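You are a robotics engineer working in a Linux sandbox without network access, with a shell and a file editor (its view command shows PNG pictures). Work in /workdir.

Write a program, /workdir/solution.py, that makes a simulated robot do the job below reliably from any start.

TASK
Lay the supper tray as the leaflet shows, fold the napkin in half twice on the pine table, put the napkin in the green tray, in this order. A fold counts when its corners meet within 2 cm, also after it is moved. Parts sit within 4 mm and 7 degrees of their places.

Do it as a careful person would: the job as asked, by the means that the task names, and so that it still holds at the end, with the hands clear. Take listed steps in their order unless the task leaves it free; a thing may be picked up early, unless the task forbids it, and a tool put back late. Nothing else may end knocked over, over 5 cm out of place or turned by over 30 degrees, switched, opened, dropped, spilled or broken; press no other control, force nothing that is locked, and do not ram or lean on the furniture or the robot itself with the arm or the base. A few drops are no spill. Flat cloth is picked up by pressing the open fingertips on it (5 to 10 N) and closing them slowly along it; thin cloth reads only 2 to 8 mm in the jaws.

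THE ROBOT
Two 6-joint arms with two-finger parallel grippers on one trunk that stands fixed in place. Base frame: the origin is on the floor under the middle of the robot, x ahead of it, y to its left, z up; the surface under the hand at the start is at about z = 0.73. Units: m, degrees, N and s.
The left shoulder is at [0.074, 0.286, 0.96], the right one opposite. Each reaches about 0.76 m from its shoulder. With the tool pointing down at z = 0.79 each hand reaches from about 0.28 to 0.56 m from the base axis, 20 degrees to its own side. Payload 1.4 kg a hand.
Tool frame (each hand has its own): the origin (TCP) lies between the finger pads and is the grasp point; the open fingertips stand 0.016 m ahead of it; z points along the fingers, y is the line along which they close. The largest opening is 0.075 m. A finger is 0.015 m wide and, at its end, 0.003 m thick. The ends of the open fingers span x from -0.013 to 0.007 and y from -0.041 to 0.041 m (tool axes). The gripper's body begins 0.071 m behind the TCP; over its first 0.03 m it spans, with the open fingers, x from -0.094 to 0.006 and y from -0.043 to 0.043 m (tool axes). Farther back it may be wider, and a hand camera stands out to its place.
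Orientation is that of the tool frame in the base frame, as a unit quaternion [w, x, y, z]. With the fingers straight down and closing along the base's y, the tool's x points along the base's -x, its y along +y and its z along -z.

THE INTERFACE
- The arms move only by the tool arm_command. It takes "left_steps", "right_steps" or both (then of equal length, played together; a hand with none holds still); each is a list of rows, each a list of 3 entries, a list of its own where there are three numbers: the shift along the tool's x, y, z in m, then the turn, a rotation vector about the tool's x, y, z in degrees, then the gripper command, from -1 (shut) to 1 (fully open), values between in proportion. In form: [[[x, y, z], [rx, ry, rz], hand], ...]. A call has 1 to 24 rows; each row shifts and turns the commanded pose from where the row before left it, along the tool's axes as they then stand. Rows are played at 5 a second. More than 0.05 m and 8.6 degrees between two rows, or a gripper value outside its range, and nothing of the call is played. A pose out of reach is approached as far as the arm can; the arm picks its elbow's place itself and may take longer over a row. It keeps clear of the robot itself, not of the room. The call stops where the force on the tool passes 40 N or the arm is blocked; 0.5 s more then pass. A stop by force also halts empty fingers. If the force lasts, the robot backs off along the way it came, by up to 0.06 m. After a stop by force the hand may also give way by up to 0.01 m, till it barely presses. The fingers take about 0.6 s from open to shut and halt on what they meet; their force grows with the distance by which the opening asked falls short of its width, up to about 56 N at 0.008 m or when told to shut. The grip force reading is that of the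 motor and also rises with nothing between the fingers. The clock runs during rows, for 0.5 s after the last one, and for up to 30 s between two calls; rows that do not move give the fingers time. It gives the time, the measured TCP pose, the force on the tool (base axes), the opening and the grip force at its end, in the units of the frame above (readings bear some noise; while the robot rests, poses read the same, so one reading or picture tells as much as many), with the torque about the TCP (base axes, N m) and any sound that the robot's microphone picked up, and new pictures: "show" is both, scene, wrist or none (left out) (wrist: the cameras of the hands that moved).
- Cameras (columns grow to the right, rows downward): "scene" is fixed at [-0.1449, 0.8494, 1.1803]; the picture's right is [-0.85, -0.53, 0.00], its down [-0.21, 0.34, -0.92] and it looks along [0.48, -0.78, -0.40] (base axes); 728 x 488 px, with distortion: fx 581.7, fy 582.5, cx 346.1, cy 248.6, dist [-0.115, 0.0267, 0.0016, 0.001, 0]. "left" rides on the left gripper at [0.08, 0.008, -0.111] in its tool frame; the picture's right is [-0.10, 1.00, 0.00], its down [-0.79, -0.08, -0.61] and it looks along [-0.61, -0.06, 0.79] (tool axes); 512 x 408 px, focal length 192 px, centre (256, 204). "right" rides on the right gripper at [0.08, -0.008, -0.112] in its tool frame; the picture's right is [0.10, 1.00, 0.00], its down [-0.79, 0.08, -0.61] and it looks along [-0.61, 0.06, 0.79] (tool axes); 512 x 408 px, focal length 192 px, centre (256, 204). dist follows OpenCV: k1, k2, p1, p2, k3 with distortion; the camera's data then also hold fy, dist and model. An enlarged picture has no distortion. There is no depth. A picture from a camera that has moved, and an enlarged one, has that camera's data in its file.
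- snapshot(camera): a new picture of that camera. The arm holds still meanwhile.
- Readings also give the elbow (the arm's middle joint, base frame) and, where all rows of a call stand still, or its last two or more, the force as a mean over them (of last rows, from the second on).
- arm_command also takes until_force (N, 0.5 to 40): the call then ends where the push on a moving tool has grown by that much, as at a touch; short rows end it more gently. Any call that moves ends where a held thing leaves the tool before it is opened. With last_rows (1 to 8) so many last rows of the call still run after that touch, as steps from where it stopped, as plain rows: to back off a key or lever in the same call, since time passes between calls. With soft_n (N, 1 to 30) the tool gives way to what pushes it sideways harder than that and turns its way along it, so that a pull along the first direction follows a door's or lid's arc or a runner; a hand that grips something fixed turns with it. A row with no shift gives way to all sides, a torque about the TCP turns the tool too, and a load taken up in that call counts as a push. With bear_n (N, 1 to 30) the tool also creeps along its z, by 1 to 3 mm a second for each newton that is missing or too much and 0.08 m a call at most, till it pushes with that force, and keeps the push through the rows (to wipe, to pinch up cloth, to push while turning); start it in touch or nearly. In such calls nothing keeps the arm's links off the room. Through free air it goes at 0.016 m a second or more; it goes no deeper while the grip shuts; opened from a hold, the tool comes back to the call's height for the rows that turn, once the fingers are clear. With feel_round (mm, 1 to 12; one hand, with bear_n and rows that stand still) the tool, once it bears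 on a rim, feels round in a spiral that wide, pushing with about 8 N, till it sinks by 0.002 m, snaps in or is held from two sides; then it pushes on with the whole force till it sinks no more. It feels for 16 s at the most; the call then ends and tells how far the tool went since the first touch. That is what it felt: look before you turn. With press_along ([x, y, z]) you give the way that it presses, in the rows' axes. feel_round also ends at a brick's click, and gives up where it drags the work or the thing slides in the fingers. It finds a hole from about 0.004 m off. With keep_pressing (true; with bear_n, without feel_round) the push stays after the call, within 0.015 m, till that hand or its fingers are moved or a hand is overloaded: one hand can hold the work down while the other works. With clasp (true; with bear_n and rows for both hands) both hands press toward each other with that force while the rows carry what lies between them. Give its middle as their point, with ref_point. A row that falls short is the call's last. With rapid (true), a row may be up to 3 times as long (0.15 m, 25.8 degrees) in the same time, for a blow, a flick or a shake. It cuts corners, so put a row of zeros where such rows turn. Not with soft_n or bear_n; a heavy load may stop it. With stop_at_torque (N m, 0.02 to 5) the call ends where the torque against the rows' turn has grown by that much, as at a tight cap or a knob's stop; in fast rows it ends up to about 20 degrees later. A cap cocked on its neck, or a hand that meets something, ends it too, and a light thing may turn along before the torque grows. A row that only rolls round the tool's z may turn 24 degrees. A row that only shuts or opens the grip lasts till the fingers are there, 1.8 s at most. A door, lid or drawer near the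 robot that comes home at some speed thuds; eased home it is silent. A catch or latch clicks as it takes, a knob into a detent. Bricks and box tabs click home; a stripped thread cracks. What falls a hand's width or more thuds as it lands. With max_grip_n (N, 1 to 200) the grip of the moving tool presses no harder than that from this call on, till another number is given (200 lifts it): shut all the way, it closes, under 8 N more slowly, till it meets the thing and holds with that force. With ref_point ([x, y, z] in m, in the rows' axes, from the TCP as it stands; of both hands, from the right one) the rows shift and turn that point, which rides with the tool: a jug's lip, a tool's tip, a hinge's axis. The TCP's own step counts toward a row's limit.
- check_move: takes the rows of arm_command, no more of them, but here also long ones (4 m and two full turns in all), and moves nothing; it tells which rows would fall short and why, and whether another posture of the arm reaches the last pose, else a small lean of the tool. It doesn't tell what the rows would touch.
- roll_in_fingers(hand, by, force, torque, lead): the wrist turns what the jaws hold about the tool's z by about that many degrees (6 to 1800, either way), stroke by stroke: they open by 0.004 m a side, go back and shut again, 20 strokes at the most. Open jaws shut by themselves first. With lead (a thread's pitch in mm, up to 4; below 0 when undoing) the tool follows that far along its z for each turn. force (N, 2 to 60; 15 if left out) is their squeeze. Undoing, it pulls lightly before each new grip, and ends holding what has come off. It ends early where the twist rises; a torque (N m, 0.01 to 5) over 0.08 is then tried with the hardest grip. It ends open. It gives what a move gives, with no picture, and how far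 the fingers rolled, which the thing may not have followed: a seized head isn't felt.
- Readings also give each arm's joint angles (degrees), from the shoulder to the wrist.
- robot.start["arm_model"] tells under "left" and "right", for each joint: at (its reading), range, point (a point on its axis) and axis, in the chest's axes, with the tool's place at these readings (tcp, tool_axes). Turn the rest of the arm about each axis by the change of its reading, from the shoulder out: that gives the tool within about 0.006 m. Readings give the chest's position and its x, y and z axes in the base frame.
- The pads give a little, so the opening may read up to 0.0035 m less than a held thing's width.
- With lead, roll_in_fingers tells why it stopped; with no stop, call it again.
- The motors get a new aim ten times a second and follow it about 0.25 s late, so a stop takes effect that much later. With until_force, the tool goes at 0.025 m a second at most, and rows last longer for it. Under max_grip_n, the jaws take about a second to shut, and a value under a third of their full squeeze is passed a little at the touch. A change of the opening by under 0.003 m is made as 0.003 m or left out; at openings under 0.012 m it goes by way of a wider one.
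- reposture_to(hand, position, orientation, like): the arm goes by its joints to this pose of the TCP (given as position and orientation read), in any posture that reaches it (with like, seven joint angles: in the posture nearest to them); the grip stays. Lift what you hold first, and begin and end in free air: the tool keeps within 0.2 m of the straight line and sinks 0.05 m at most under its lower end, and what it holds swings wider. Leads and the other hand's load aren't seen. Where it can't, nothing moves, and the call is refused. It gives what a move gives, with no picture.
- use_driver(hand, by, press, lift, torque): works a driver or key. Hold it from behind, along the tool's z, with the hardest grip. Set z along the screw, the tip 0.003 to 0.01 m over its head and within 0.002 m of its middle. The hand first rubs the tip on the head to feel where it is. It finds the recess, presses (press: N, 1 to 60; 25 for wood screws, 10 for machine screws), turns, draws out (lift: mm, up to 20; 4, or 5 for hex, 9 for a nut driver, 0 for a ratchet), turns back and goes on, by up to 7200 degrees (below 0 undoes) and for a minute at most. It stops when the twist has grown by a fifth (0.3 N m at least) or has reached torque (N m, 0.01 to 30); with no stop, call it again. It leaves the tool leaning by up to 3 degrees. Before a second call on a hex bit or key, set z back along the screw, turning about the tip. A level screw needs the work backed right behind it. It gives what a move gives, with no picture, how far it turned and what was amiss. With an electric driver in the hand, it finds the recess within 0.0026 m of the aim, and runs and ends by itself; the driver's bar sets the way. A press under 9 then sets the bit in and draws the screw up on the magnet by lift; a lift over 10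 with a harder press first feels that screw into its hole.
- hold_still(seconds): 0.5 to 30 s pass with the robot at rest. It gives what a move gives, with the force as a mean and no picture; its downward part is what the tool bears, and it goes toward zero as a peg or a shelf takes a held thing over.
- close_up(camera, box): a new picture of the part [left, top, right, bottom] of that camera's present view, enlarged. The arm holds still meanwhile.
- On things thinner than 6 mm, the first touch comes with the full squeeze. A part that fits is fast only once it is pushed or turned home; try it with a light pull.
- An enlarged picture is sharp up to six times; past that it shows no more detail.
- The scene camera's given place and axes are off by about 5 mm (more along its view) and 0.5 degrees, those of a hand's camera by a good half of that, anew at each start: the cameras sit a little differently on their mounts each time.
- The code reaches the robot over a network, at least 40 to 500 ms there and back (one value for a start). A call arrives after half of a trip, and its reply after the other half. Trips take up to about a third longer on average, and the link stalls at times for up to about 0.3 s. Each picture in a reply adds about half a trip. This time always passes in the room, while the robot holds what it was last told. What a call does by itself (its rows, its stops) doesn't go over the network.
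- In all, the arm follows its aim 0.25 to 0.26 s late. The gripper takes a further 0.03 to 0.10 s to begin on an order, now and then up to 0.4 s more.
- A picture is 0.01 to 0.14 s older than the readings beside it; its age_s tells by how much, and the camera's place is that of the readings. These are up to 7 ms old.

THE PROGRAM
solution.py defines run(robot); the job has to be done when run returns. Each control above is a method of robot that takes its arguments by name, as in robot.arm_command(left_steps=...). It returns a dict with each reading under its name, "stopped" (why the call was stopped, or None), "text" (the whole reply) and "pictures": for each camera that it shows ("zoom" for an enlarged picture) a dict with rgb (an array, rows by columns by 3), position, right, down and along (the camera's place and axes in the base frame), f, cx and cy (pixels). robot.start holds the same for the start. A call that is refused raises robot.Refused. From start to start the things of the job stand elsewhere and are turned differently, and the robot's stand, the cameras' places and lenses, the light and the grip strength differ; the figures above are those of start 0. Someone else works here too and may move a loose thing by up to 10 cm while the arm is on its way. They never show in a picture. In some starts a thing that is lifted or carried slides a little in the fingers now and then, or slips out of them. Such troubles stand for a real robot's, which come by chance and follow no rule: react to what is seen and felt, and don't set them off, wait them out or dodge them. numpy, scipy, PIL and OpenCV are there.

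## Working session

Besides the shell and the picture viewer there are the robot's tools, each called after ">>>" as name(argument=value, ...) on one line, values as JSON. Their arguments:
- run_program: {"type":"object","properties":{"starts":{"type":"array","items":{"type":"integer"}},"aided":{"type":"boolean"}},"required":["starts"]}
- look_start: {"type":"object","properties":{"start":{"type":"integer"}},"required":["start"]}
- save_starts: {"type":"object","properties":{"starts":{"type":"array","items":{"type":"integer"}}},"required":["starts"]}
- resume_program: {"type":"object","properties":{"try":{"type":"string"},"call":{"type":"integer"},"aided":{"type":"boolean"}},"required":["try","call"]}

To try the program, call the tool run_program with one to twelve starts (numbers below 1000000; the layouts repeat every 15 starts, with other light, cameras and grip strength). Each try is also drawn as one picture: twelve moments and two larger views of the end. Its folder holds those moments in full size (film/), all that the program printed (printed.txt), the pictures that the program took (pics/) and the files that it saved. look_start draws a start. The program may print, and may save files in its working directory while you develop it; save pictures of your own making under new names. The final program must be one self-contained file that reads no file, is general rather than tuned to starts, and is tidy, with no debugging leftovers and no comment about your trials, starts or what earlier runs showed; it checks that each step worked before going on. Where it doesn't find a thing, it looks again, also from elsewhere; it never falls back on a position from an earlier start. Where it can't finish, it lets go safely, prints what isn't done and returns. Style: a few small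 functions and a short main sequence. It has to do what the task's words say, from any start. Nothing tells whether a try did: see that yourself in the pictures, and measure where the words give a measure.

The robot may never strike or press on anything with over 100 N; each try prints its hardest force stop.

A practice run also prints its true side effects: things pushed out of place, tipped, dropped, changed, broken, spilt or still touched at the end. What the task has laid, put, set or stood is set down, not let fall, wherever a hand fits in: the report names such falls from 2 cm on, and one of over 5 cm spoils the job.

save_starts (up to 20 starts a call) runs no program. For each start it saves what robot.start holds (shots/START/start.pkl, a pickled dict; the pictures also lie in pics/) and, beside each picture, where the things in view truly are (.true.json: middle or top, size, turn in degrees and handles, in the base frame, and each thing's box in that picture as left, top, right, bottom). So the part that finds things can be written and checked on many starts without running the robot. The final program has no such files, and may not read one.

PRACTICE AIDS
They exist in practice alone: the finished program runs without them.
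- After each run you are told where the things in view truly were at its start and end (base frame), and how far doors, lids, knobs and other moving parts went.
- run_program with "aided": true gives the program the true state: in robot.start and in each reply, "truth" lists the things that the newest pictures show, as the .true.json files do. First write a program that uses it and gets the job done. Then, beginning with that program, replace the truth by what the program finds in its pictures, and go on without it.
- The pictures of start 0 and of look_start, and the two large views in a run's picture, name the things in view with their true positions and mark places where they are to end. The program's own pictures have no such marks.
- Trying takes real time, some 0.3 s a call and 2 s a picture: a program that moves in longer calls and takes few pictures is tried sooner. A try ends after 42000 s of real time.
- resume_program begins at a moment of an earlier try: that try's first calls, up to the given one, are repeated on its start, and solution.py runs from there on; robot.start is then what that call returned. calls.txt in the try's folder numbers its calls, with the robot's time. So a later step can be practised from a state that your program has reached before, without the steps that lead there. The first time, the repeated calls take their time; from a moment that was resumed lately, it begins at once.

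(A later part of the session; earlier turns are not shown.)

```bash
cd /workdir/dev && cat head.py build.py off.py keys.py cs.py near.py show2.py
```

```text
# ================================================================ dev harness
import sys, pickle, time, traceback, base64, zlib
np.set_printoptions(linewidth=200, suppress=True, precision=4)
A = np.array
class Rec:
    def __init__(s, robot):
        s.r = robot; s.start = robot.start; s.Refused = robot.Refused; s.log = [('start', {}, robot.start, None)]; s.last = dict(robot.start); s.arms = []; s.T = {}; s.note(robot.start); s.extra = {}
    def note(s, r):
        st = [t for t in r.get('truth') or [] if t['name'] == 'long chopstick']
        if st: s.T['sticks'] = st
        for t in r.get('truth') or []: s.T[t['name']] = t
    def state(s):
        if not s.arms: return None
        e = s.arms[0].estimate
        return pickle.dumps((e.__dict__, [{k: v for k, v in a.__dict__.items() if k not in ('robot', 'estimate', 'chain')} for a in s.arms], s.extra))
    def __getattr__(s, n):
        def f(**k):
            st = s.state()
            r = getattr(s.r, n)(**k); s.last.update(r); s.note(r)
            q = dict(r); q['pictures'] = {c: {**p, 'rgb': cv2.imencode('.png', p['rgb'])[1].ravel()} for c, p in (r.get('pictures') or {}).items()}
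            s.log.append((n, k, q, st))
            o = {a: b for a, b in k.items() if not a.endswith('_steps')}
            if 't' in r and n != 'snapshot':
                print('#%d t=%.1f' % (len(s.log) - 1, r['t']), o or '', r.get('stopped') or '', *['%s%d %s F%s o=%.1f g=%.0f' % (h[0], len(k[h + '_steps']), np.round(r[h + '_position'], 3), r[h + '_force'], r[h + '_opening'] * 1e3, r[h + '_grip_force']) for h in HANDS if h + '_steps' in k])
            elif n == 'check_move': 'fall short' in r['text'] and print('#%d' % (len(s.log) - 1), r['text'][:110])
            else: print('#%d' % (len(s.log) - 1), n, o)
            return r
        return f
REC = [None]
def TRACE(kind, *a):
    if kind == 'fit':
        view, name, mean, points, pixels, found, matched, res = a
        d = difference(view.arm.tool(), view.arm.tool(mean=mean)); e = view.arm.estimate
        print('   fit', view.arm.hand[0], name, len(found), int(found.sum()), int(matched), round(float(np.median(abs(res))), 2), 'arm', np.round(d[:3] * 1e3, 1), np.round(np.degrees(d[3:]), 1), 'at', np.round(e.get(name, mean)[:3], 4), np.round(np.degrees(e.get(name, mean)[3:]), 1))
    elif kind == 'arms': REC[0].arms = a[0]
    elif kind == 'picture': a[0].robot.snapshot(camera=a[0].hand); TRACE('error', *a)
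    elif kind == 'error':
        arm, n = a; e = arm.estimate; T = REC[0].T
        if 'supper tray' not in T: return
        tr = T['supper tray']; W = np.linalg.inv(flat_pose(*tr['centre'][:2], TABLE, tr['yaw'] + 90)); L = np.linalg.inv(e.where('tray')) @ e.where(n)
        h = VESSELS[n].height / 2 if n in VESSELS else 0; c = apply(L, [0, 0, h])
        t = T[n] if n in VESSELS else min(T['sticks'], key=lambda t: np.linalg.norm(apply(W, t['centre']) - c))
        print('   ERR', n, 'est-true', np.round((c - apply(W, t['centre'])) * 1e3, 1), 'true-place', np.round((apply(W, t['centre']) - PLACES[n] - UP * h) * 1e3, 1), 'tilt', round(lean_of(L), 1), t.get('tilt'), 'yaw', round(yaw_of(L[:3, 0]), 1), t.get('yaw'))
    elif kind == 'scene': scene_zoom(*a)
    elif kind == 'truth':
        for n in a:
            t = REC[0].T.get(n)
            for t in (t if isinstance(t, list) else [t] if t else []): print('   TRUTH', n, {k: v for k, v in t.items() if k not in ('name', 'box', 'size', 'corners')})
    else: print('  ', kind, *a)
def scene_zoom(p, w):
    r = REC[0]; c = r.start['pictures']['scene']; d = A(p) - c['position']
    x, y = d @ c['right'] / (d @ c['along']), d @ c['down'] / (d @ c['along']); s = 1 + c['dist'][0] * (x * x + y * y)
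    u = A([c['f'] * x * s + c['cx'], c['f'] * y * s + c['cy']]); h = w * c['f'] / np.linalg.norm(d); H, W = c['rgb'].shape[:2]
    try: r.close_up(camera='scene', box=[int(max(0, u[0] - h)), int(max(0, u[1] - h * .67)), int(min(W, u[0] + h)), int(min(H, u[1] + h * .67))])
    except r.Refused as e: print(e)
def resume(rec):
    now = rec.start; k = min(BLOBS, key=lambda k: np.linalg.norm(np.r_[now['left_position'], now['right_position']] - BLOBS[k][0]))
    start, state, T = pickle.loads(zlib.decompress(base64.b64decode(BLOBS[k][1]))); rec.start = start; rec.T = {**T, **rec.T}; rec.log[0] = ('start', {}, {**start, 'truth': list(T.values())}, None)
    e, arms_state, rec.extra = pickle.loads(state); est = Estimate(); arms = [Arm(rec, h, est) for h in HANDS]; est.__dict__.update(e)
    for a, d in zip(arms, arms_state): a.__dict__.update(d); a.aim = a.reading; a.load = 0; a.asked = a.opening * (a.opening > .009)
    rec.arms = arms
    return arms, k
_run = globals().get('run')
def run(robot):
    sys.stdout = open('out.txt', 'w', buffering=1)
    rec = REC[0] = Rec(robot); t0 = time.time(); c0 = time.process_time()
    try: (globals().get('main') or _run)(rec)
    except Exception: traceback.print_exc(file=sys.stdout)
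    finally: pickle.dump(rec.log, open('log.pkl', 'wb')); print('wall', time.time() - t0, 'cpu', time.process_time() - c0)
"""build.py final | build.py a.py+b.py+.. [RUN:CALL ...] -> solution.py ; RUN:CALL embeds the state after that call (resume(r) restores it)"""
import sys,glob,pickle,zlib,base64,numpy as np
src=''.join(open(f).read() for f in sorted(glob.glob('/workdir/src/*.py')))
a=sys.argv[1:]
if a==['final']: out=''.join(l for l in src.splitlines(True) if not l.rstrip().endswith('# DEV')).rstrip()+'\n'
else:
    out=src+open('/workdir/dev/head.py').read(); B={}
    for x in a[1:]:
        run,call=x.split(':'); log=pickle.load(open('/workdir/runs/%s/log.pkl'%run.replace('_','_start'),'rb')); call=int(call)
        s={k:v for k,v in log[0][2].items() if k not in('truth','text')}
        s['pictures']={c:{**p,'rgb':np.zeros_like(p['rgb'])} for c,p in s['pictures'].items()}
        T={}
        for e in log[:call+1]:
            for t in e[2].get('truth') or []: T[t['name']]=t
        r=[e[2] for e in log[:call+1] if 'left_position' in e[2]][-1]
        B[int(run.split('_')[1])]=(list(r['left_position'])+list(r['right_position']),base64.b64encode(zlib.compress(pickle.dumps((s,log[call+1][3],T)))).decode())
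    out+='\nBLOBS=%r\n'%B
    if a: out+=''.join(open('/workdir/dev/'+f).read() for f in a[0].split('+'))
compile(out,'solution.py','exec'); open('/workdir/solution.py','w').write(out); print(len(out.splitlines()),'lines')
"""offline helpers: exec the sources, draw fits"""
import glob,pickle,sys,time,json
from mont import mont
SHOWN=[];VERB=[True]
def TRACE(kind,*a):
    if kind=='fit':
        view,name,mean,points,pixels,found,matched,res=a
        TRACE.last=(name,len(found),int(found.sum()),int(matched),round(float(np.median(abs(res))),2))
        if VERB[0]: print('   fit',*TRACE.last)
        if not hasattr(view,'im'): view.im=cv2.resize(np.uint8(view.rgb[...,::-1]),None,fx=2,fy=2,interpolation=cv2.INTER_CUBIC); SHOWN.append(view.im)
        u=view.pixels(apply(view.arm.estimate.where(name,mean),points),view.camera(mean))
        for p,q,f in zip(u,pixels,found):
            cv2.circle(view.im,tuple(np.int32(p*2+1).tolist()),2 if view.f<250 else 5,(255,255,0) if f else (255,0,255),-1)
            if f: cv2.circle(view.im,tuple(np.int32(q*2+1).tolist()),1,(0,0,255),-1)
    elif VERB[0]: print('  ',kind,*a)
for f in sorted(glob.glob('/workdir/src/*.py')): exec(compile(open(f).read(),f,'exec'))
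np.set_printoptions(linewidth=200,suppress=True,precision=4)
A=np.array
def load(run):
    log=pickle.load(open('/workdir/runs/'+run+'/log.pkl','rb'))
    for l in log:
        for p in (l[2].get('pictures') or {}).values():
            if p['rgb'].ndim==1: p['rgb']=cv2.imdecode(p['rgb'],1)
    return log
def arm_str(a):
    e=a.estimate.get(a.hand); return ' '.join(str(np.round(v,1)) for v in(np.degrees(e[:6]),e[6:9]*1e3,e[9:12]*1e3,e[12:15]*1e3,np.degrees(e[15:])))
class Replay:
    class Refused(Exception): pass
    def __init__(s,log): s.log=log; s.i=0; s.start=log[0][2]
    def __getattr__(s,n):
        def f(**k):
            s.i+=1; assert s.log[s.i][0]==n,(s.i,n,s.log[s.i][0]); return s.log[s.i][2]
        return f
def at_call(log,i):
    """arms in the state before call i, then having read its reply"""
    e,st,extra=pickle.loads(log[i][3]); est=Estimate(); r=Replay(log); r.i=i; arms={h:Arm(r,h,est) for h in HANDS}; est.__dict__.update(e)
    for a,d in zip(arms.values(),st):
        a.__dict__.update(d)
        if a.hand+'_position' in log[i][2]: a.read(log[i][2])
    return arms
def view_at(log,i,h=None):
    arms=at_call(log,i); h=log[i][1].get('camera',h); P=log[i][2]['pictures']
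    return View(arms[h],P.get('zoom') or P[h])
def truth_at(log,i):
    T={}
    for l in log[:i+1]:
        st=[t for t in l[2].get('truth') or [] if t['name']=='long chopstick']
        if st: T['sticks']=st
        for t in l[2].get('truth') or []: T[t['name']]=t
    return T
LAYOUTS= {0: [0.29, 0.063], 1: [0.239, 0.045], 2: [0.289, -0.043], 3: [0.252, 0.088], 4: [0.336, -0.054], 5: [0.335, 0.021], 6: [0.305, -0.03], 7: [0.309, 0.006], 8: [0.254, 0.054], 9: [0.338, 0.011], 10: [0.357, -0.082], 11: [0.242, 0.013], 12: [0.222, -0.09], 13: [0.242, 0.091], 14: [0.284, -0.031]}
def layout(r): return min(LAYOUTS,key=lambda s:np.linalg.norm(A(r.T['chopstick stand']['centre'][:2])-LAYOUTS[s]))
# cs.py RUN tagregex : corners relative to c0 (mm)
import sys,glob,re,numpy as np
for d in sorted(glob.glob(f'/workdir/runs/{sys.argv[1]}_*')):
    print('==',d.split('start')[1],end=' ')
    for l in open(d+'/out.txt'):
        m=re.match(r'  napkin (\w+) (\[\[.*\]\]) (\S+)',l)
        if m and re.fullmatch(sys.argv[2],m[1]):
            C=(np.array(eval(m[2]))*1e3).round().astype(int); f=lambda v:'%d,%d'%tuple(v[:2])+(',z%d'%v[2] if abs(v[2])>4 else '')
            if abs(C[1,1]-C[0,1])<100: o=f'1:{f(C[1]-C[0])} 2:{f(C[2]-C[0])} 3:{f(C[3]-C[0])} MAX{max(np.linalg.norm(a-b) for a in C for b in C):.0f}'
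            else: o=f'L{f(C[2]-C[1])} R{f(C[3]-C[0])}'
            print(f'{m[1]}[{o}'+(f' @{C[0,0]},{C[0,1]}' if len(sys.argv)>3 else '')+']',end=' ')
        elif re.match(r'LAY|HELD|asym|lean|tilt|NOTE|\S*Failed:|\w*Error',l) and len(sys.argv)<4: print(l.strip().replace(', ',' '),end='|')
    print()
# near.py cols scale 'regex' back runs... : show pictures of calls just before matching lines
import re,subprocess,sys,glob
a=[]
for g in sys.argv[5:]:
  for d in sorted(glob.glob('/workdir/runs/'+g.replace('_','_start'))):
    L=open(d+'/out.txt').read().split('\n'); n=0; ns=[]
    for l in L:
        m=re.match(r'#(\d+)',l)
        if m: n=int(m.group(1))
        elif re.search(sys.argv[3],l): ns+=[f'{n-int(b.rstrip("lrs"))}{b[-1] if b[-1].isalpha() else ""}' for b in sys.argv[4].split(',')]
    if ns: a.append(d.split('/')[-1].replace('start','')+':'+','.join(ns))
subprocess.run(['python3','/workdir/dev/show2.py',*sys.argv[1:3]]+a)
import sys,pickle,cv2
from mont import mont
# show2.py cols scale run:i,j,a-b[cam] ...
ims=[];lab=[]
for a in sys.argv[3:]:
    run,idx=a.split(':'); log=pickle.load(open('/workdir/runs/'+run.replace('_','_start')+'/log.pkl','rb'))
    for t in idx.split(','):
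        cam=t[-1] if t[-1].isalpha() else ''; t=t.rstrip('lrs'); lo,hi=(t.split('-')*2)[:2]
        for i in range(int(lo),min(int(hi)+1,len(log))):
            for c,p in (log[i][2].get('pictures') or {}).items():
                c=log[i][1].get('camera',c)
                if cam and c[0]!=cam: continue
                im=p['rgb']; im=(cv2.imdecode(im,1) if im.ndim==1 else im)[...,::-1]
                f=min(512/im.shape[1],408/im.shape[0])
                if f<1: im=cv2.resize(im,None,fx=f,fy=f,interpolation=cv2.INTER_AREA)
                ims.append(im);lab.append(f'{run.split("_")[1]}:{i}{c[0]}')
cv2.imwrite('/workdir/dev/m1.jpg',mont(ims,int(sys.argv[1]),float(sys.argv[2]),lab))
```

```bash
cd /workdir/dev && grep -n "^#\|napkin\|NOTE\|HELD" ../runs/027_start44/out.txt | cut -c1-170 | sed -n 1,12p; grep -n "^#\|napkin\|NOTE\|HELD" ../runs/027_start44/out.txt | cut -c1-200 | tail -90
```

```text
8:#1 t=4.8 {'show': 'wrist'}  l9 [0.334 0.28  0.938] F[-0.8, -0.2, -0.6] o=75.0 g=0 r9 [ 0.297 -0.277  0.929] F[1.6, 0.4, 0.8] o=75.0 g=0
15:#2 t=10.1 {'show': 'wrist'}  l10 [0.389 0.281 0.904] F[0.2, 0.5, -0.4] o=75.0 g=0 r10 [ 0.356 -0.195  0.88 ] F[-0.7, -0.5, -0.6] o=75.0 g=0
22:#3 t=15.9 {'show': 'wrist'}  l13 [ 0.353 -0.084  0.907] F[-0.1, -0.5, -0.7] o=75.0 g=0 r13 [ 0.452 -0.318  0.931] F[-3.2, 0.4, -0.5] o=75.0 g=0
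29:#4 t=21.7 {'show': 'wrist'}  l13 [0.404 0.284 0.885] F[2.0, -0.1, -0.2] o=75.0 g=0 r13 [ 0.384 -0.296  0.878] F[0.8, -0.6, 0.8] o=75.0 g=0
39:#5 t=27.0   l10 [0.338 0.398 0.926] F[1.1, -1.0, -0.1] o=75.0 g=0
41:#7 t=30.7   r12 [ 0.468 -0.367  0.93 ] F[-2.2, 0.1, -1.5] o=75.0 g=0
42:#8 snapshot {'camera': 'right'}
45:#9 close_up {'camera': 'right', 'box': [166, 156, 236, 220]}
48:#10 close_up {'camera': 'right', 'box': [293, 148, 357, 212]}
51:#11 close_up {'camera': 'right', 'box': [125, 74, 197, 150]}
56:#15 t=40.6   r12 [ 0.594 -0.464  0.839] F[-0.5, 0.2, 0.2] o=30.0 g=0
57:#16 snapshot {'camera': 'right'}
236:#115 t=159.7   r4 [ 0.484 -0.498  0.79 ] F[-0.3, 0.0, -1.7] o=52.2 g=26
237:#116 t=162.0   r7 [ 0.365 -0.482  0.807] F[2.3, -1.4, -1.9] o=52.2 g=26
238:#117 snapshot {'camera': 'right'}
241:#118 close_up {'camera': 'right', 'box': [191, 129, 309, 245]}
244:#119 t=164.5   r2 [ 0.364 -0.482  0.804] F[-1.4, 0.5, -0.5] o=52.2 g=26
246:#120 t=165.8   r2 [ 0.364 -0.481  0.794] F[-0.7, 0.9, -0.4] o=52.2 g=26
248:#121 snapshot {'camera': 'right'}
251:#122 close_up {'camera': 'right', 'box': [191, 129, 309, 246]}
254:#123 t=168.1   r1 [ 0.364 -0.481  0.79 ] F[0.3, -0.8, -0.8] o=52.2 g=26
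256:#124 t=169.3   r1 [ 0.366 -0.482  0.785] F[1.0, -1.0, -1.1] o=52.2 g=27
258:#125 t=170.4   r1 [ 0.363 -0.481  0.783] F[-0.1, -0.2, -0.5] o=52.2 g=27
260:#126 t=171.5   r1 [ 0.364 -0.48   0.78 ] F[-0.7, 0.1, 0.1] o=52.2 g=26
262:#127 snapshot {'camera': 'right'}
264:#128 t=173.5   r2 [ 0.365 -0.48   0.779] F[0.3, 1.3, 0.1] o=66.3 g=0
265:#129 t=175.9   r8 [ 0.364 -0.479  0.825] F[0.6, -0.1, -0.3] o=66.3 g=0
267:#130 snapshot {'camera': 'right'}
270:#131 close_up {'camera': 'right', 'box': [204, 114, 296, 209]}
274:  napkin first [[0.684, -0.222, 0.731], [0.684, 0.1, 0.731], [0.365, 0.099, 0.753], [0.362, -0.216, 0.731]] 0.753 1.0 d [322, 320, 322, 316, 453, 451]
275:NOTE drag [  8. -17.] 0 [20.  1.]
277:#133 t=182.7   r18 [ 0.562 -0.159  0.782] F[2.8, 0.6, 0.0] o=70.2 g=0
278:#134 snapshot {'camera': 'right'}
279:#135 t=185.2   r5 [ 0.561 -0.159  0.748] F[0.6, -0.7, 5.3] o=70.2 g=0
281:#136 t=187.3   r6 [ 0.566 -0.17   0.748] F[-4.8, -0.3, 3.0] o=70.2 g=0
283:#137 t=189.2 {'show': 'wrist'}  r5 [ 0.57  -0.17   0.829] F[-3.3, 0.2, 0.5] o=70.2 g=0
284:  napkin dragged [[0.688, -0.228, 0.731], [0.684, 0.095, 0.731], [0.364, 0.098, 0.731], [0.366, -0.225, 0.731]] 0.733 1.0 d [322, 320, 323, 323, 460, 451]
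285:NOTE miss [-6.  9.] 0
286:#138 close_up {'camera': 'scene', 'box': [227, 127, 434, 265]}
288:#140 t=193.9   r11 [ 0.405 -0.194  0.875] F[0.0, -1.2, -1.5] o=75.0 g=0
289:#141 t=196.9   l11 [0.397 0.201 0.879] F[-0.8, 0.6, -0.5] o=75.0 g=0
290:  napkin  [[0.688, -0.228, 0.731], [0.684, 0.095, 0.731], [0.364, 0.098, 0.731], [0.366, -0.225, 0.731]] 0.733 1.0 d [322, 320, 323, 323, 460, 451]
292:#142 t=199.3 {'show': 'wrist'}  l7 [0.522 0.082 0.797] F[-5.4, 2.4, 0.2] o=53.1 g=0 r7 [ 0.53  -0.204  0.803] F[-3.5, -0.8, -0.2] o=51.9 g=0
295:#143 t=201.1 {'max_grip_n': 200}  l2 [0.522 0.081 0.771] F[-1.1, 1.0, 0.4] o=53.1 g=0 r2 [ 0.531 -0.206  0.773] F[-0.2, 0.0, 0.9] o=51.9 g=0
296:#144 t=203.2   l6 [0.522 0.081 0.747] F[3.2, -1.8, 8.6] o=53.1 g=0 r6 [ 0.528 -0.206  0.746] F[-0.2, 0.3, 7.5] o=51.9 g=0
298:#145 t=207.0   l6 [0.522 0.082 0.746] F[0.1, -0.4, 8.8] o=21.3 g=0 r6 [ 0.528 -0.206  0.746] F[-0.5, 0.0, 6.8] o=21.9 g=0
301:#146 t=208.7   l4 [0.52  0.082 0.75 ] F[2.5, -0.6, -0.3] o=21.6 g=0 r4 [ 0.528 -0.207  0.749] F[0.6, -1.0, -1.4] o=21.9 g=0
302:#147 t=210.5 {'show': 'wrist'}  l4 [0.52  0.082 0.751] F[-0.5, -0.1, 0.8] o=1.8 g=54 r4 [ 0.529 -0.208  0.755] F[-1.4, -0.5, -0.4] o=1.8 g=52
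303:HELD [1.8, 1.8] [6.1, 10.2]
304:  napkin pinched [[0.666, -0.231, 0.731], [0.666, 0.093, 0.731], [0.379, 0.098, 0.731], [0.383, -0.225, 0.731]] 0.748 0.92 d [283, 287, 324, 323, 437, 426]
305:NOTE sides [287, 283]
306:#148 t=213.9   l10 [0.518 0.082 0.916] F[-3.9, 2.2, -1.7] o=1.8 g=54 r10 [ 0.527 -0.207  0.916] F[-1.1, -0.6, -2.1] o=1.8 g=53
308:#149 t=216.6   l9 [0.682 0.007 0.92 ] F[-2.3, 1.2, -0.5] o=1.8 g=54 r9 [ 0.68  -0.283  0.922] F[-2.7, 0.2, 0.8] o=1.8 g=52
309:#150 t=220.7   l16 [0.438 0.006 0.752] F[2.2, -2.5, -0.8] o=1.8 g=54 r16 [ 0.451 -0.281  0.759] F[0.6, -0.2, 1.1] o=1.8 g=52
310:#151 t=221.8   l1 [0.434 0.01  0.751] F[0.0, -0.4, 0.0] o=15.9 g=0 r1 [ 0.452 -0.282  0.764] F[2.0, -0.3, -0.1] o=15.6 g=0
311:#152 t=223.9 {'show': 'wrist'}  l6 [0.434 0.01  0.826] F[-0.5, -0.2, -0.9] o=15.9 g=0 r6 [ 0.444 -0.284  0.832] F[0.1, -0.1, -1.1] o=15.9 g=0
312:  napkin FOLD1 [[0.597, -0.304, 0.731], [0.591, 0.02, 0.732], [0.593, 0.027, 0.732], [0.595, -0.296, 0.731]] 0.746 0.53 d [8, 7, 324, 323, 331, 316]
313:#153 t=227.1   l10 [0.422 0.304 0.864] F[-0.7, -0.1, -0.1] o=75.0 g=0 r10 [ 0.425 -0.075  0.853] F[1.8, 0.4, 0.2] o=74.7 g=0
315:#154 t=229.1 {'show': 'wrist'}  r5 [0.509 0.007 0.803] F[2.2, 1.1, -0.4] o=47.7 g=0
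316:#155 t=230.6 {'max_grip_n': 200}  r2 [0.51  0.007 0.769] F[-1.5, -2.0, 0.6] o=47.7 g=0
317:#156 t=232.4   r5 [0.51  0.009 0.75 ] F[1.6, 1.8, 8.0] o=47.4 g=0
319:#157 close_up {'camera': 'right', 'box': [126, 70, 386, 278]}
320:#158 t=235.3   r7 [0.51  0.007 0.749] F[-0.7, 0.6, 5.1] o=22.2 g=1
322:#159 close_up {'camera': 'right', 'box': [126, 70, 386, 278]}
323:#160 t=237.4   r3 [ 0.509 -0.001  0.755] F[4.1, 1.8, 0.3] o=21.9 g=0
324:#161 t=238.5   r1 [ 0.507 -0.002  0.752] F[-0.1, -0.2, 0.3] o=21.9 g=0
326:#162 t=240.8   r4 [ 0.507 -0.003  0.752] F[-0.7, -0.5, 1.1] o=2.7 g=54
327:HELD [2.7] [3.5]
328:#163 close_up {'camera': 'scene', 'box': [255, 148, 370, 225]}
329:  napkin scooped [[0.598, -0.295, 0.732], [0.574, 0.027, 0.731], [0.571, 0.03, 0.731], [0.596, -0.289, 0.731]] 0.752 0.49 d [6, 4, 323, 320, 326, 317]
330:#164 t=247.1   r24 [ 0.513 -0.248  0.785] F[-1.9, 0.1, 0.4] o=2.7 g=54
331:#165 t=248.3   r2 [ 0.514 -0.256  0.769] F[-0.5, -0.4, 0.6] o=2.7 g=54
332:#166 close_up {'camera': 'scene', 'box': [305, 205, 424, 285]}
333:  napkin down [[0.599, -0.297, 0.732], [0.572, -0.213, 0.758], [0.569, -0.213, 0.744], [0.596, -0.29, 0.731]] 0.77 0.26 d [8, 14, 92, 83, 90, 85]
334:#167 t=250.3   r2 [ 0.515 -0.256  0.763] F[0.6, -0.3, 0.7] o=15.6 g=0
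335:#168 t=254.8   r18 [ 0.45  -0.23   0.804] F[2.8, 0.1, -0.2] o=15.6 g=0
336:#169 close_up {'camera': 'scene', 'box': [305, 205, 424, 285]}
337:  napkin swept [[0.599, -0.296, 0.732], [0.594, -0.304, 0.731], [0.592, -0.297, 0.733], [0.596, -0.29, 0.731]] 0.764 0.27 d [7, 8, 9, 8, 7, 14]
338:#170 t=256.6   r1 [ 0.449 -0.231  0.804] F[0.5, -0.4, -0.9] o=0.0 g=42
339:#171 t=261.4   r19 [ 0.515 -0.245  0.796] F[-3.0, 0.4, 0.3] o=0.0 g=42
340:#172 t=265.6   r17 [ 0.552 -0.304  0.803] F[1.0, -0.7, -1.4] o=0.0 g=42
342:#174 t=268.9   r10 [ 0.366 -0.326  0.9  ] F[1.0, 0.5, 0.2] o=75.0 g=0
343:#175 close_up {'camera': 'scene', 'box': [305, 205, 424, 285]}
344:  napkin FOLD2 [[0.599, -0.296, 0.732], [0.594, -0.304, 0.731], [0.592, -0.297, 0.733], [0.596, -0.29, 0.731]] 0.764 0.27 d [7, 8, 9, 8, 7, 14]
346:#177 t=274.2   l17 [ 0.466 -0.136  0.872] F[-2.0, 3.4, -0.4] o=35.1 g=0
347:#178 snapshot {'camera': 'left'}
349:NOTE edge 150
351:#180 t=278.3   l11 [ 0.514 -0.145  0.82 ] F[-4.8, 3.5, 1.2] o=35.1 g=0
352:#181 t=279.4   l1 [ 0.51  -0.142  0.787] F[-4.0, 1.7, 0.9] o=35.1 g=0
353:#182 t=281.2   l5 [ 0.512 -0.144  0.766] F[-0.2, 0.1, 1.2] o=34.8 g=0
355:#183 close_up {'camera': 'left', 'box': [126, 70, 386, 278]}
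356:#184 t=283.4   l4 [ 0.53  -0.162  0.788] F[-1.1, 5.7, 6.0] o=34.8 g=0
358:#185 close_up {'camera': 'left', 'box': [126, 70, 386, 278]}
359:#186 t=286.1   l6 [ 0.516 -0.161  0.757] F[2.9, -1.8, 0.9] o=3.6 g=13
360:HELD 3.6
361:  napkin held [[0.6, -0.307, 0.731], [0.595, -0.311, 0.732], [0.594, -0.304, 0.734], [0.597, -0.3, 0.731]] 0.764 0.25 d [8, 7, 6, 6, 7, 11]
362:#187 t=291.7   l24 [0.382 0.131 0.81 ] F[0.3, -1.0, -0.7] o=3.6 g=11
363:#188 t=295.0   l12 [0.365 0.282 0.775] F[-1.4, -0.3, 0.8] o=3.6 g=12
364:#189 t=296.5   l2 [0.365 0.282 0.774] F[-0.5, -0.5, 1.0] o=16.5 g=0
365:#190 t=299.5 {'show': 'wrist'}  l11 [0.34  0.202 0.914] F[-1.2, 1.5, -0.2] o=75.0 g=0
366:#191 close_up {'camera': 'scene', 'box': [156, 116, 264, 189]}
367:  napkin TRAY [[0.462, 0.148, 0.737], [0.455, 0.15, 0.738], [0.455, 0.157, 0.738], [0.456, 0.147, 0.736]] 0.762 0.26 d [6, 7, 7, 10, 11, 4]
```

```bash
cd /workdir/dev && python3 show2.py 4 0.8 027_44:1-4 && cat mont.py lay.py
```

```text
import sys,cv2,numpy as np
def mont(ims,cols,scale=1.0,labels=None):
    h=max(i.shape[0] for i in ims);w=max(i.shape[1] for i in ims)
    rows=(len(ims)+cols-1)//cols
    o=np.zeros((rows*h,cols*w,3),np.uint8)
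    for k,i in enumerate(ims):
        if i.ndim==2:i=np.dstack([i]*3)
        i=i.copy()
        if labels: cv2.putText(i,str(labels[k]),(5,25),0,0.8,(0,255,255),2)
        o[k//cols*h:k//cols*h+i.shape[0],k%cols*w:k%cols*w+i.shape[1]]=i
    return cv2.resize(o,None,fx=scale,fy=scale,interpolation=cv2.INTER_AREA if scale<1 else cv2.INTER_CUBIC)
if __name__=='__main__':
    out,cols,scale=sys.argv[1:4]
    fs=sys.argv[4:]
    cv2.imwrite(out,mont([cv2.imread(f) for f in fs],int(cols),float(scale),[f[-22:] for f in fs]))
import json,glob,numpy as np,cv2
def truth(s):
    T={}
    for f in sorted(glob.glob(f'/workdir/shots/{s}/pics/*.true.json')):
        j=json.load(open(f)); j=j if isinstance(j,list) else j.get('things',j)
        for t in j: T.setdefault(t['name'],t)
    return T
if __name__=='__main__':
  S=380; ims=[]
  for s in range(15):
    T=truth(s); im=np.full((280,380,3),255,np.uint8)
    P=lambda p:(int((.45-p[1])*S),int((.88-p[0])*S))
    def poly(ps,c,th=1): cv2.polylines(im,[np.array([P(p) for p in ps])],True,c,th,cv2.LINE_AA)
    def rect(t,a,b,c):
        y=np.radians(t['yaw']); u=np.array([np.cos(y),np.sin(y)]); v=np.array([-u[1],u[0]])
        poly([t['centre'][:2]+i*a*u+j*b*v for i,j in((1,1),(-1,1),(-1,-1),(1,-1))],c)
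    rect(T['supper tray'],.1375,.085,(0,0,200)); rect(T['green tray'],.105,.105,(0,160,0)); rect(T['chopstick stand'],.071,.035,(0,80,140)); rect(T['chopstick stand'],.105,.019,(0,0,0))
    poly(T['napkin']['own_corners'],(220,80,0),2)
    L=T.get('supper tray leaflet')
    if L: rect(L,L['size'][0]/2,.07,(120,120,120)); print(s,L['centre'],L['size'],L['yaw'],round(L['centre'][0]-T['supper tray']['centre'][0],3))
    for n,r in(('rice bowl',.05),('relish dish',.029),('tea cup',.027)): cv2.circle(im,P(T[n]['centre']),int(r*S),(150,0,150),1)
    for y in(.286,-.286): cv2.circle(im,P((.074,y)),int(.49*S),(210,210,210),1)
    cv2.putText(im,str(s),(4,18),0,.6,(0,0,0),2); im[0]=0; im[:,0]=0; ims.append(im)
  ims.append(ims[0]*0+255)
  cv2.imwrite('m1.jpg',np.vstack([np.hstack(ims[i:i+4]) for i in range(0,16,4)]))
```

View /workdir/dev/m1.jpg

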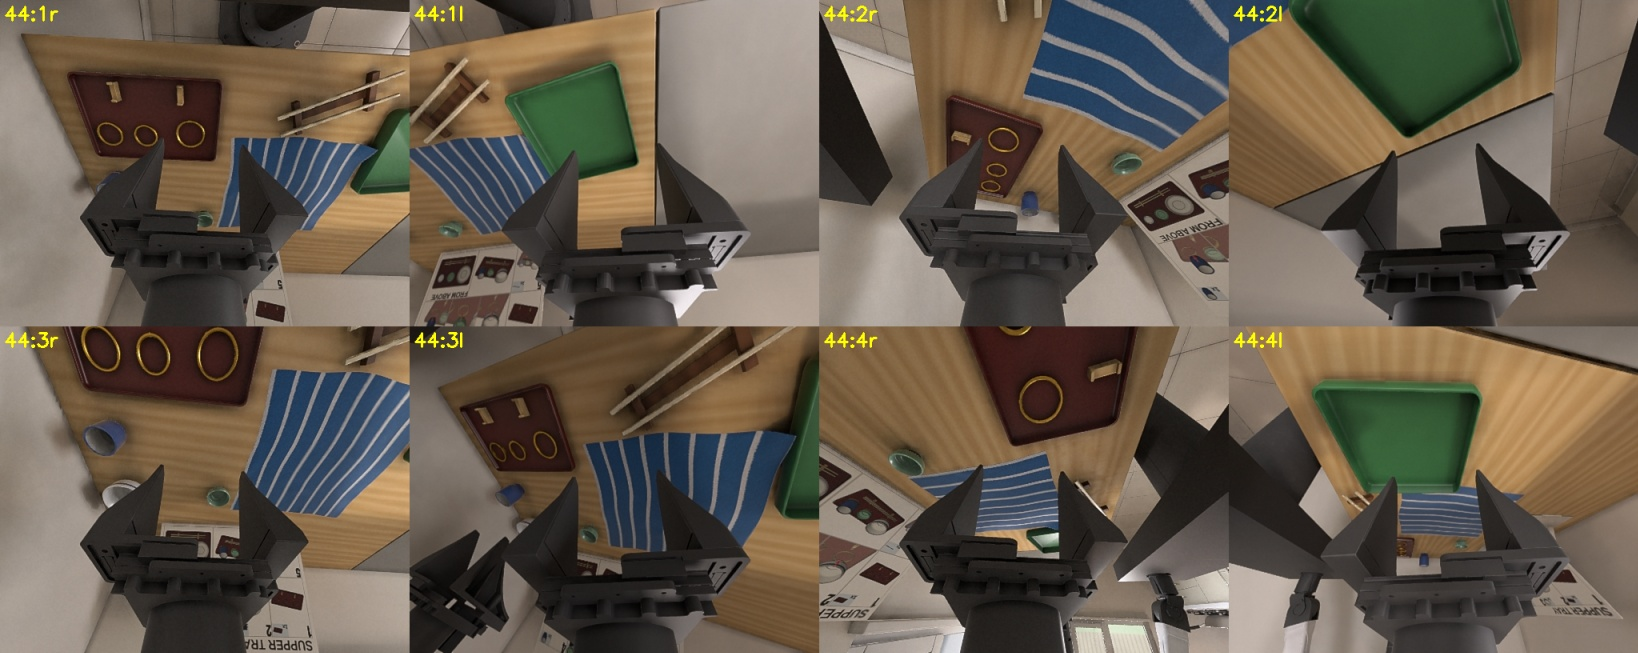

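```bash
cd /workdir/dev && for d in ../runs/027_*; do echo "== ${d##*start}"; grep -h "napkin first\|NOTE drag\|^dragged\|napkin dragged\|NOTE miss\|NOTE sides\|napkin FOLD1" $d/out.txt | cut -c1-170; done; python3 lay.py >/dev/null
```

```text
== 30
  napkin first [[0.693, -0.151, 0.731], [0.698, 0.172, 0.731], [0.376, 0.184, 0.731], [0.37, -0.138, 0.731]] 0.733 1.0 d [323, 322, 323, 322, 461, 451]
NOTE drag [-0.  3.] 2 [7. 7.]
NOTE sides [289, 285]
  napkin FOLD1 [[0.595, -0.31, 0.732], [0.604, 0.014, 0.733], [0.602, 0.022, 0.732], [0.592, -0.301, 0.731]] 0.745 0.54 d [10, 8, 324, 323, 332, 315]
== 31
  napkin first [[0.575, -0.134, 0.731], [0.593, 0.187, 0.731], [0.283, 0.211, 0.759], [0.253, -0.107, 0.731]] 0.769 1.0 d [323, 312, 322, 321, 453, 449]
NOTE drag [111. -41.] 4 [63. 15.]
dragged [-3.5 -0.2  2.9][ 0.2  0.4 -0.1]
  napkin dragged [[0.695, -0.135, 0.731], [0.617, 0.178, 0.731], [0.346, 0.149, 0.731], [0.375, -0.17, 0.731]] 0.757 0.94 d [322, 273, 323, 320, 450, 424]
NOTE miss [-38.   4.] 10
NOTE sides [260, 281]
  napkin FOLD1 [[0.549, -0.308, 0.731], [0.518, 0.013, 0.732], [0.583, -0.009, 0.731], [0.534, -0.328, 0.732]] 0.747 0.56 d [25, 69, 322, 323, 301, 341]
== 33
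== 35
  napkin first [[0.734, -0.143, 0.731], [0.727, 0.179, 0.731], [0.404, 0.177, 0.731], [0.412, -0.144, 0.731]] 0.733 1.0 d [322, 323, 322, 321, 460, 451]
NOTE drag [20.  4.] -1 [6. 2.]
dragged [1.  1.4 2. ][ 0.3 -0.   0.4]
  napkin dragged [[0.743, -0.135, 0.731], [0.728, 0.186, 0.731], [0.405, 0.174, 0.731], [0.428, -0.147, 0.731]] 0.736 1.0 d [315, 323, 321, 322, 458, 448]
NOTE miss [-15.  -2.] 2
NOTE sides [287, 286]
  napkin FOLD1 [[0.658, -0.304, 0.731], [0.658, 0.019, 0.732], [0.654, 0.027, 0.732], [0.655, -0.294, 0.731]] 0.744 0.53 d [10, 9, 323, 321, 331, 313]
== 37
  napkin first [[0.673, -0.132, 0.731], [0.672, 0.191, 0.731], [0.351, 0.195, 0.735], [0.35, -0.124, 0.731]] 0.742 1.0 d [323, 321, 323, 319, 459, 450]
NOTE drag [11. -8.] 0 [14.  1.]
dragged [-2.9  1.8  1.8][ 0.1  0.7 -0.1]
  napkin dragged [[0.677, -0.136, 0.731], [0.673, 0.187, 0.731], [0.353, 0.189, 0.731], [0.356, -0.131, 0.731]] 0.733 1.0 d [321, 320, 323, 320, 459, 449]
NOTE miss [-8.  3.] 1
NOTE sides [259, 286]
  napkin FOLD1 [[0.637, -0.318, 0.731], [0.657, 0.004, 0.733], [0.65, 0.021, 0.732], [0.639, -0.301, 0.731]] 0.751 0.53 d [17, 18, 323, 322, 339, 306]
== 38
  napkin first [[0.653, -0.145, 0.731], [0.654, 0.178, 0.731], [0.331, 0.186, 0.731], [0.33, -0.137, 0.731]] 0.735 1.0 d [323, 323, 323, 323, 462, 452]
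NOTE drag [0. 2.] 0 [2. 0.]
NOTE sides [284, 284]
  napkin FOLD1 [[0.547, -0.312, 0.731], [0.565, 0.011, 0.731], [0.525, 0.035, 0.732], [0.543, -0.286, 0.731]] 0.746 0.55 d [26, 47, 324, 322, 348, 298]
== 39
  napkin first [[0.688, -0.137, 0.731], [0.719, 0.184, 0.731], [0.404, 0.191, 0.768], [0.368, -0.093, 0.734]] 0.768 1.0 d [323, 317, 322, 288, 435, 447]
NOTE drag [  8. -23.] 7 [51.  4.]
dragged [0.3 1.8 1.6][-0.1  0.1  0.3]
  napkin dragged [[0.708, -0.137, 0.731], [0.715, 0.182, 0.731], [0.396, 0.19, 0.751], [0.387, -0.124, 0.731]] 0.751 1.0 d [321, 320, 319, 315, 452, 449]
NOTE miss [-1.  9.] -2
NOTE sides [286, 284]
  napkin FOLD1 [[0.638, -0.314, 0.74], [0.659, 0.005, 0.732], [0.656, 0.012, 0.731], [0.607, -0.295, 0.731]] 0.748 0.53 d [37, 8, 320, 311, 327, 304]
== 40
  napkin first [[0.669, -0.227, 0.731], [0.698, 0.095, 0.731], [0.385, 0.123, 0.751], [0.356, -0.188, 0.741]] 0.768 1.0 d [316, 315, 323, 313, 451, 444]
NOTE drag [ 53. -37.] 4 [75.  5.]
dragged [-2.8  4.2  1.7][0.2 0.3 0.2]
  napkin dragged [[0.73, -0.236, 0.731], [0.707, 0.086, 0.731], [0.405, 0.084, 0.731], [0.407, -0.239, 0.731]] 0.747 1.0 d [323, 302, 323, 323, 456, 442]
NOTE miss [-19.   7.] 4
== 41
== 42
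  napkin first [[0.608, -0.227, 0.731], [0.638, 0.094, 0.731], [0.33, 0.125, 0.761], [0.288, -0.188, 0.731]] 0.767 1.0 d [322, 311, 322, 317, 450, 449]
NOTE drag [ 73. -50.] 6 [61. 15.]
dragged [-1.8  2.2  1.1][ 0.3  0.2 -0.3]
  napkin dragged [[0.688, -0.249, 0.731], [0.674, 0.072, 0.731], [0.354, 0.067, 0.731], [0.365, -0.247, 0.731]] 0.735 1.0 d [323, 320, 321, 314, 460, 444]
NOTE miss [-16.  10.] 1
NOTE sides [286, 284]
  napkin FOLD1 [[0.547, -0.311, 0.731], [0.548, 0.012, 0.732], [0.546, 0.019, 0.731], [0.543, -0.301, 0.731]] 0.744 0.53 d [11, 7, 323, 320, 330, 313]
== 43
  napkin first [[0.646, -0.102, 0.731], [0.589, 0.216, 0.731], [0.271, 0.164, 0.731], [0.328, -0.147, 0.741]] 0.745 1.0 d [321, 322, 323, 316, 460, 447]
NOTE drag [29.  0.] -9 [33.  2.]
dragged [-3.9  3.   1.5][0.1 0.8 0.3]
  napkin dragged [[0.648, -0.105, 0.731], [0.592, 0.213, 0.731], [0.276, 0.16, 0.731], [0.337, -0.147, 0.738]] 0.745 1.0 d [314, 320, 323, 313, 457, 441]
NOTE miss [-27.  -2.] 9
NOTE sides [288, 283]
  napkin FOLD1 [[0.543, -0.308, 0.731], [0.553, 0.016, 0.733], [0.55, 0.026, 0.732], [0.54, -0.297, 0.731]] 0.745 0.53 d [11, 10, 324, 323, 334, 313]
== 44
  napkin first [[0.684, -0.222, 0.731], [0.684, 0.1, 0.731], [0.365, 0.099, 0.753], [0.362, -0.216, 0.731]] 0.753 1.0 d [322, 320, 322, 316, 453, 451]
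NOTE drag [  8. -17.] 0 [20.  1.]
dragged [-2.4  2.5  0.8][ 0.5  0.5 -0.3]
  napkin dragged [[0.688, -0.228, 0.731], [0.684, 0.095, 0.731], [0.364, 0.098, 0.731], [0.366, -0.225, 0.731]] 0.733 1.0 d [322, 320, 323, 323, 460, 451]
NOTE miss [-6.  9.] 0
NOTE sides [287, 283]
  napkin FOLD1 [[0.597, -0.304, 0.731], [0.591, 0.02, 0.732], [0.593, 0.027, 0.732], [0.595, -0.296, 0.731]] 0.746 0.53 d [8, 7, 324, 323, 331, 316]
```

View /workdir/dev/m1.jpg

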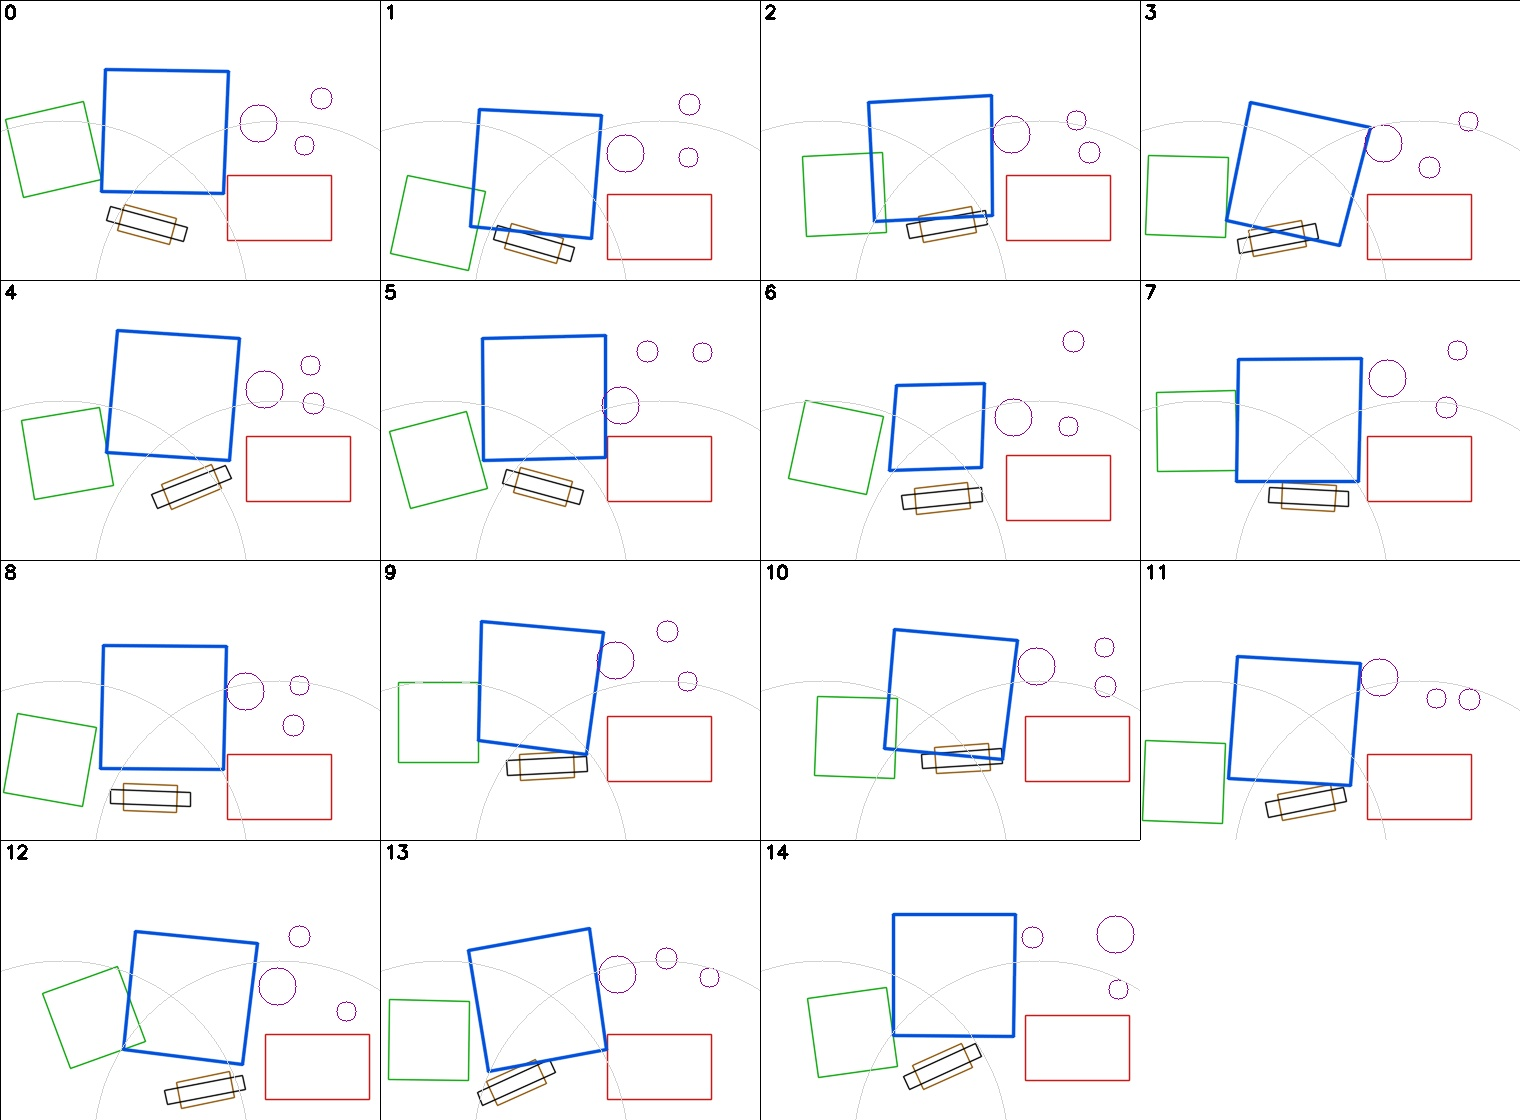

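```bash
cd /workdir/dev && python3 show2.py 3 1.0 009_51:1r,2r,3l,3r,4l,4r
```

```text
(no output)
```

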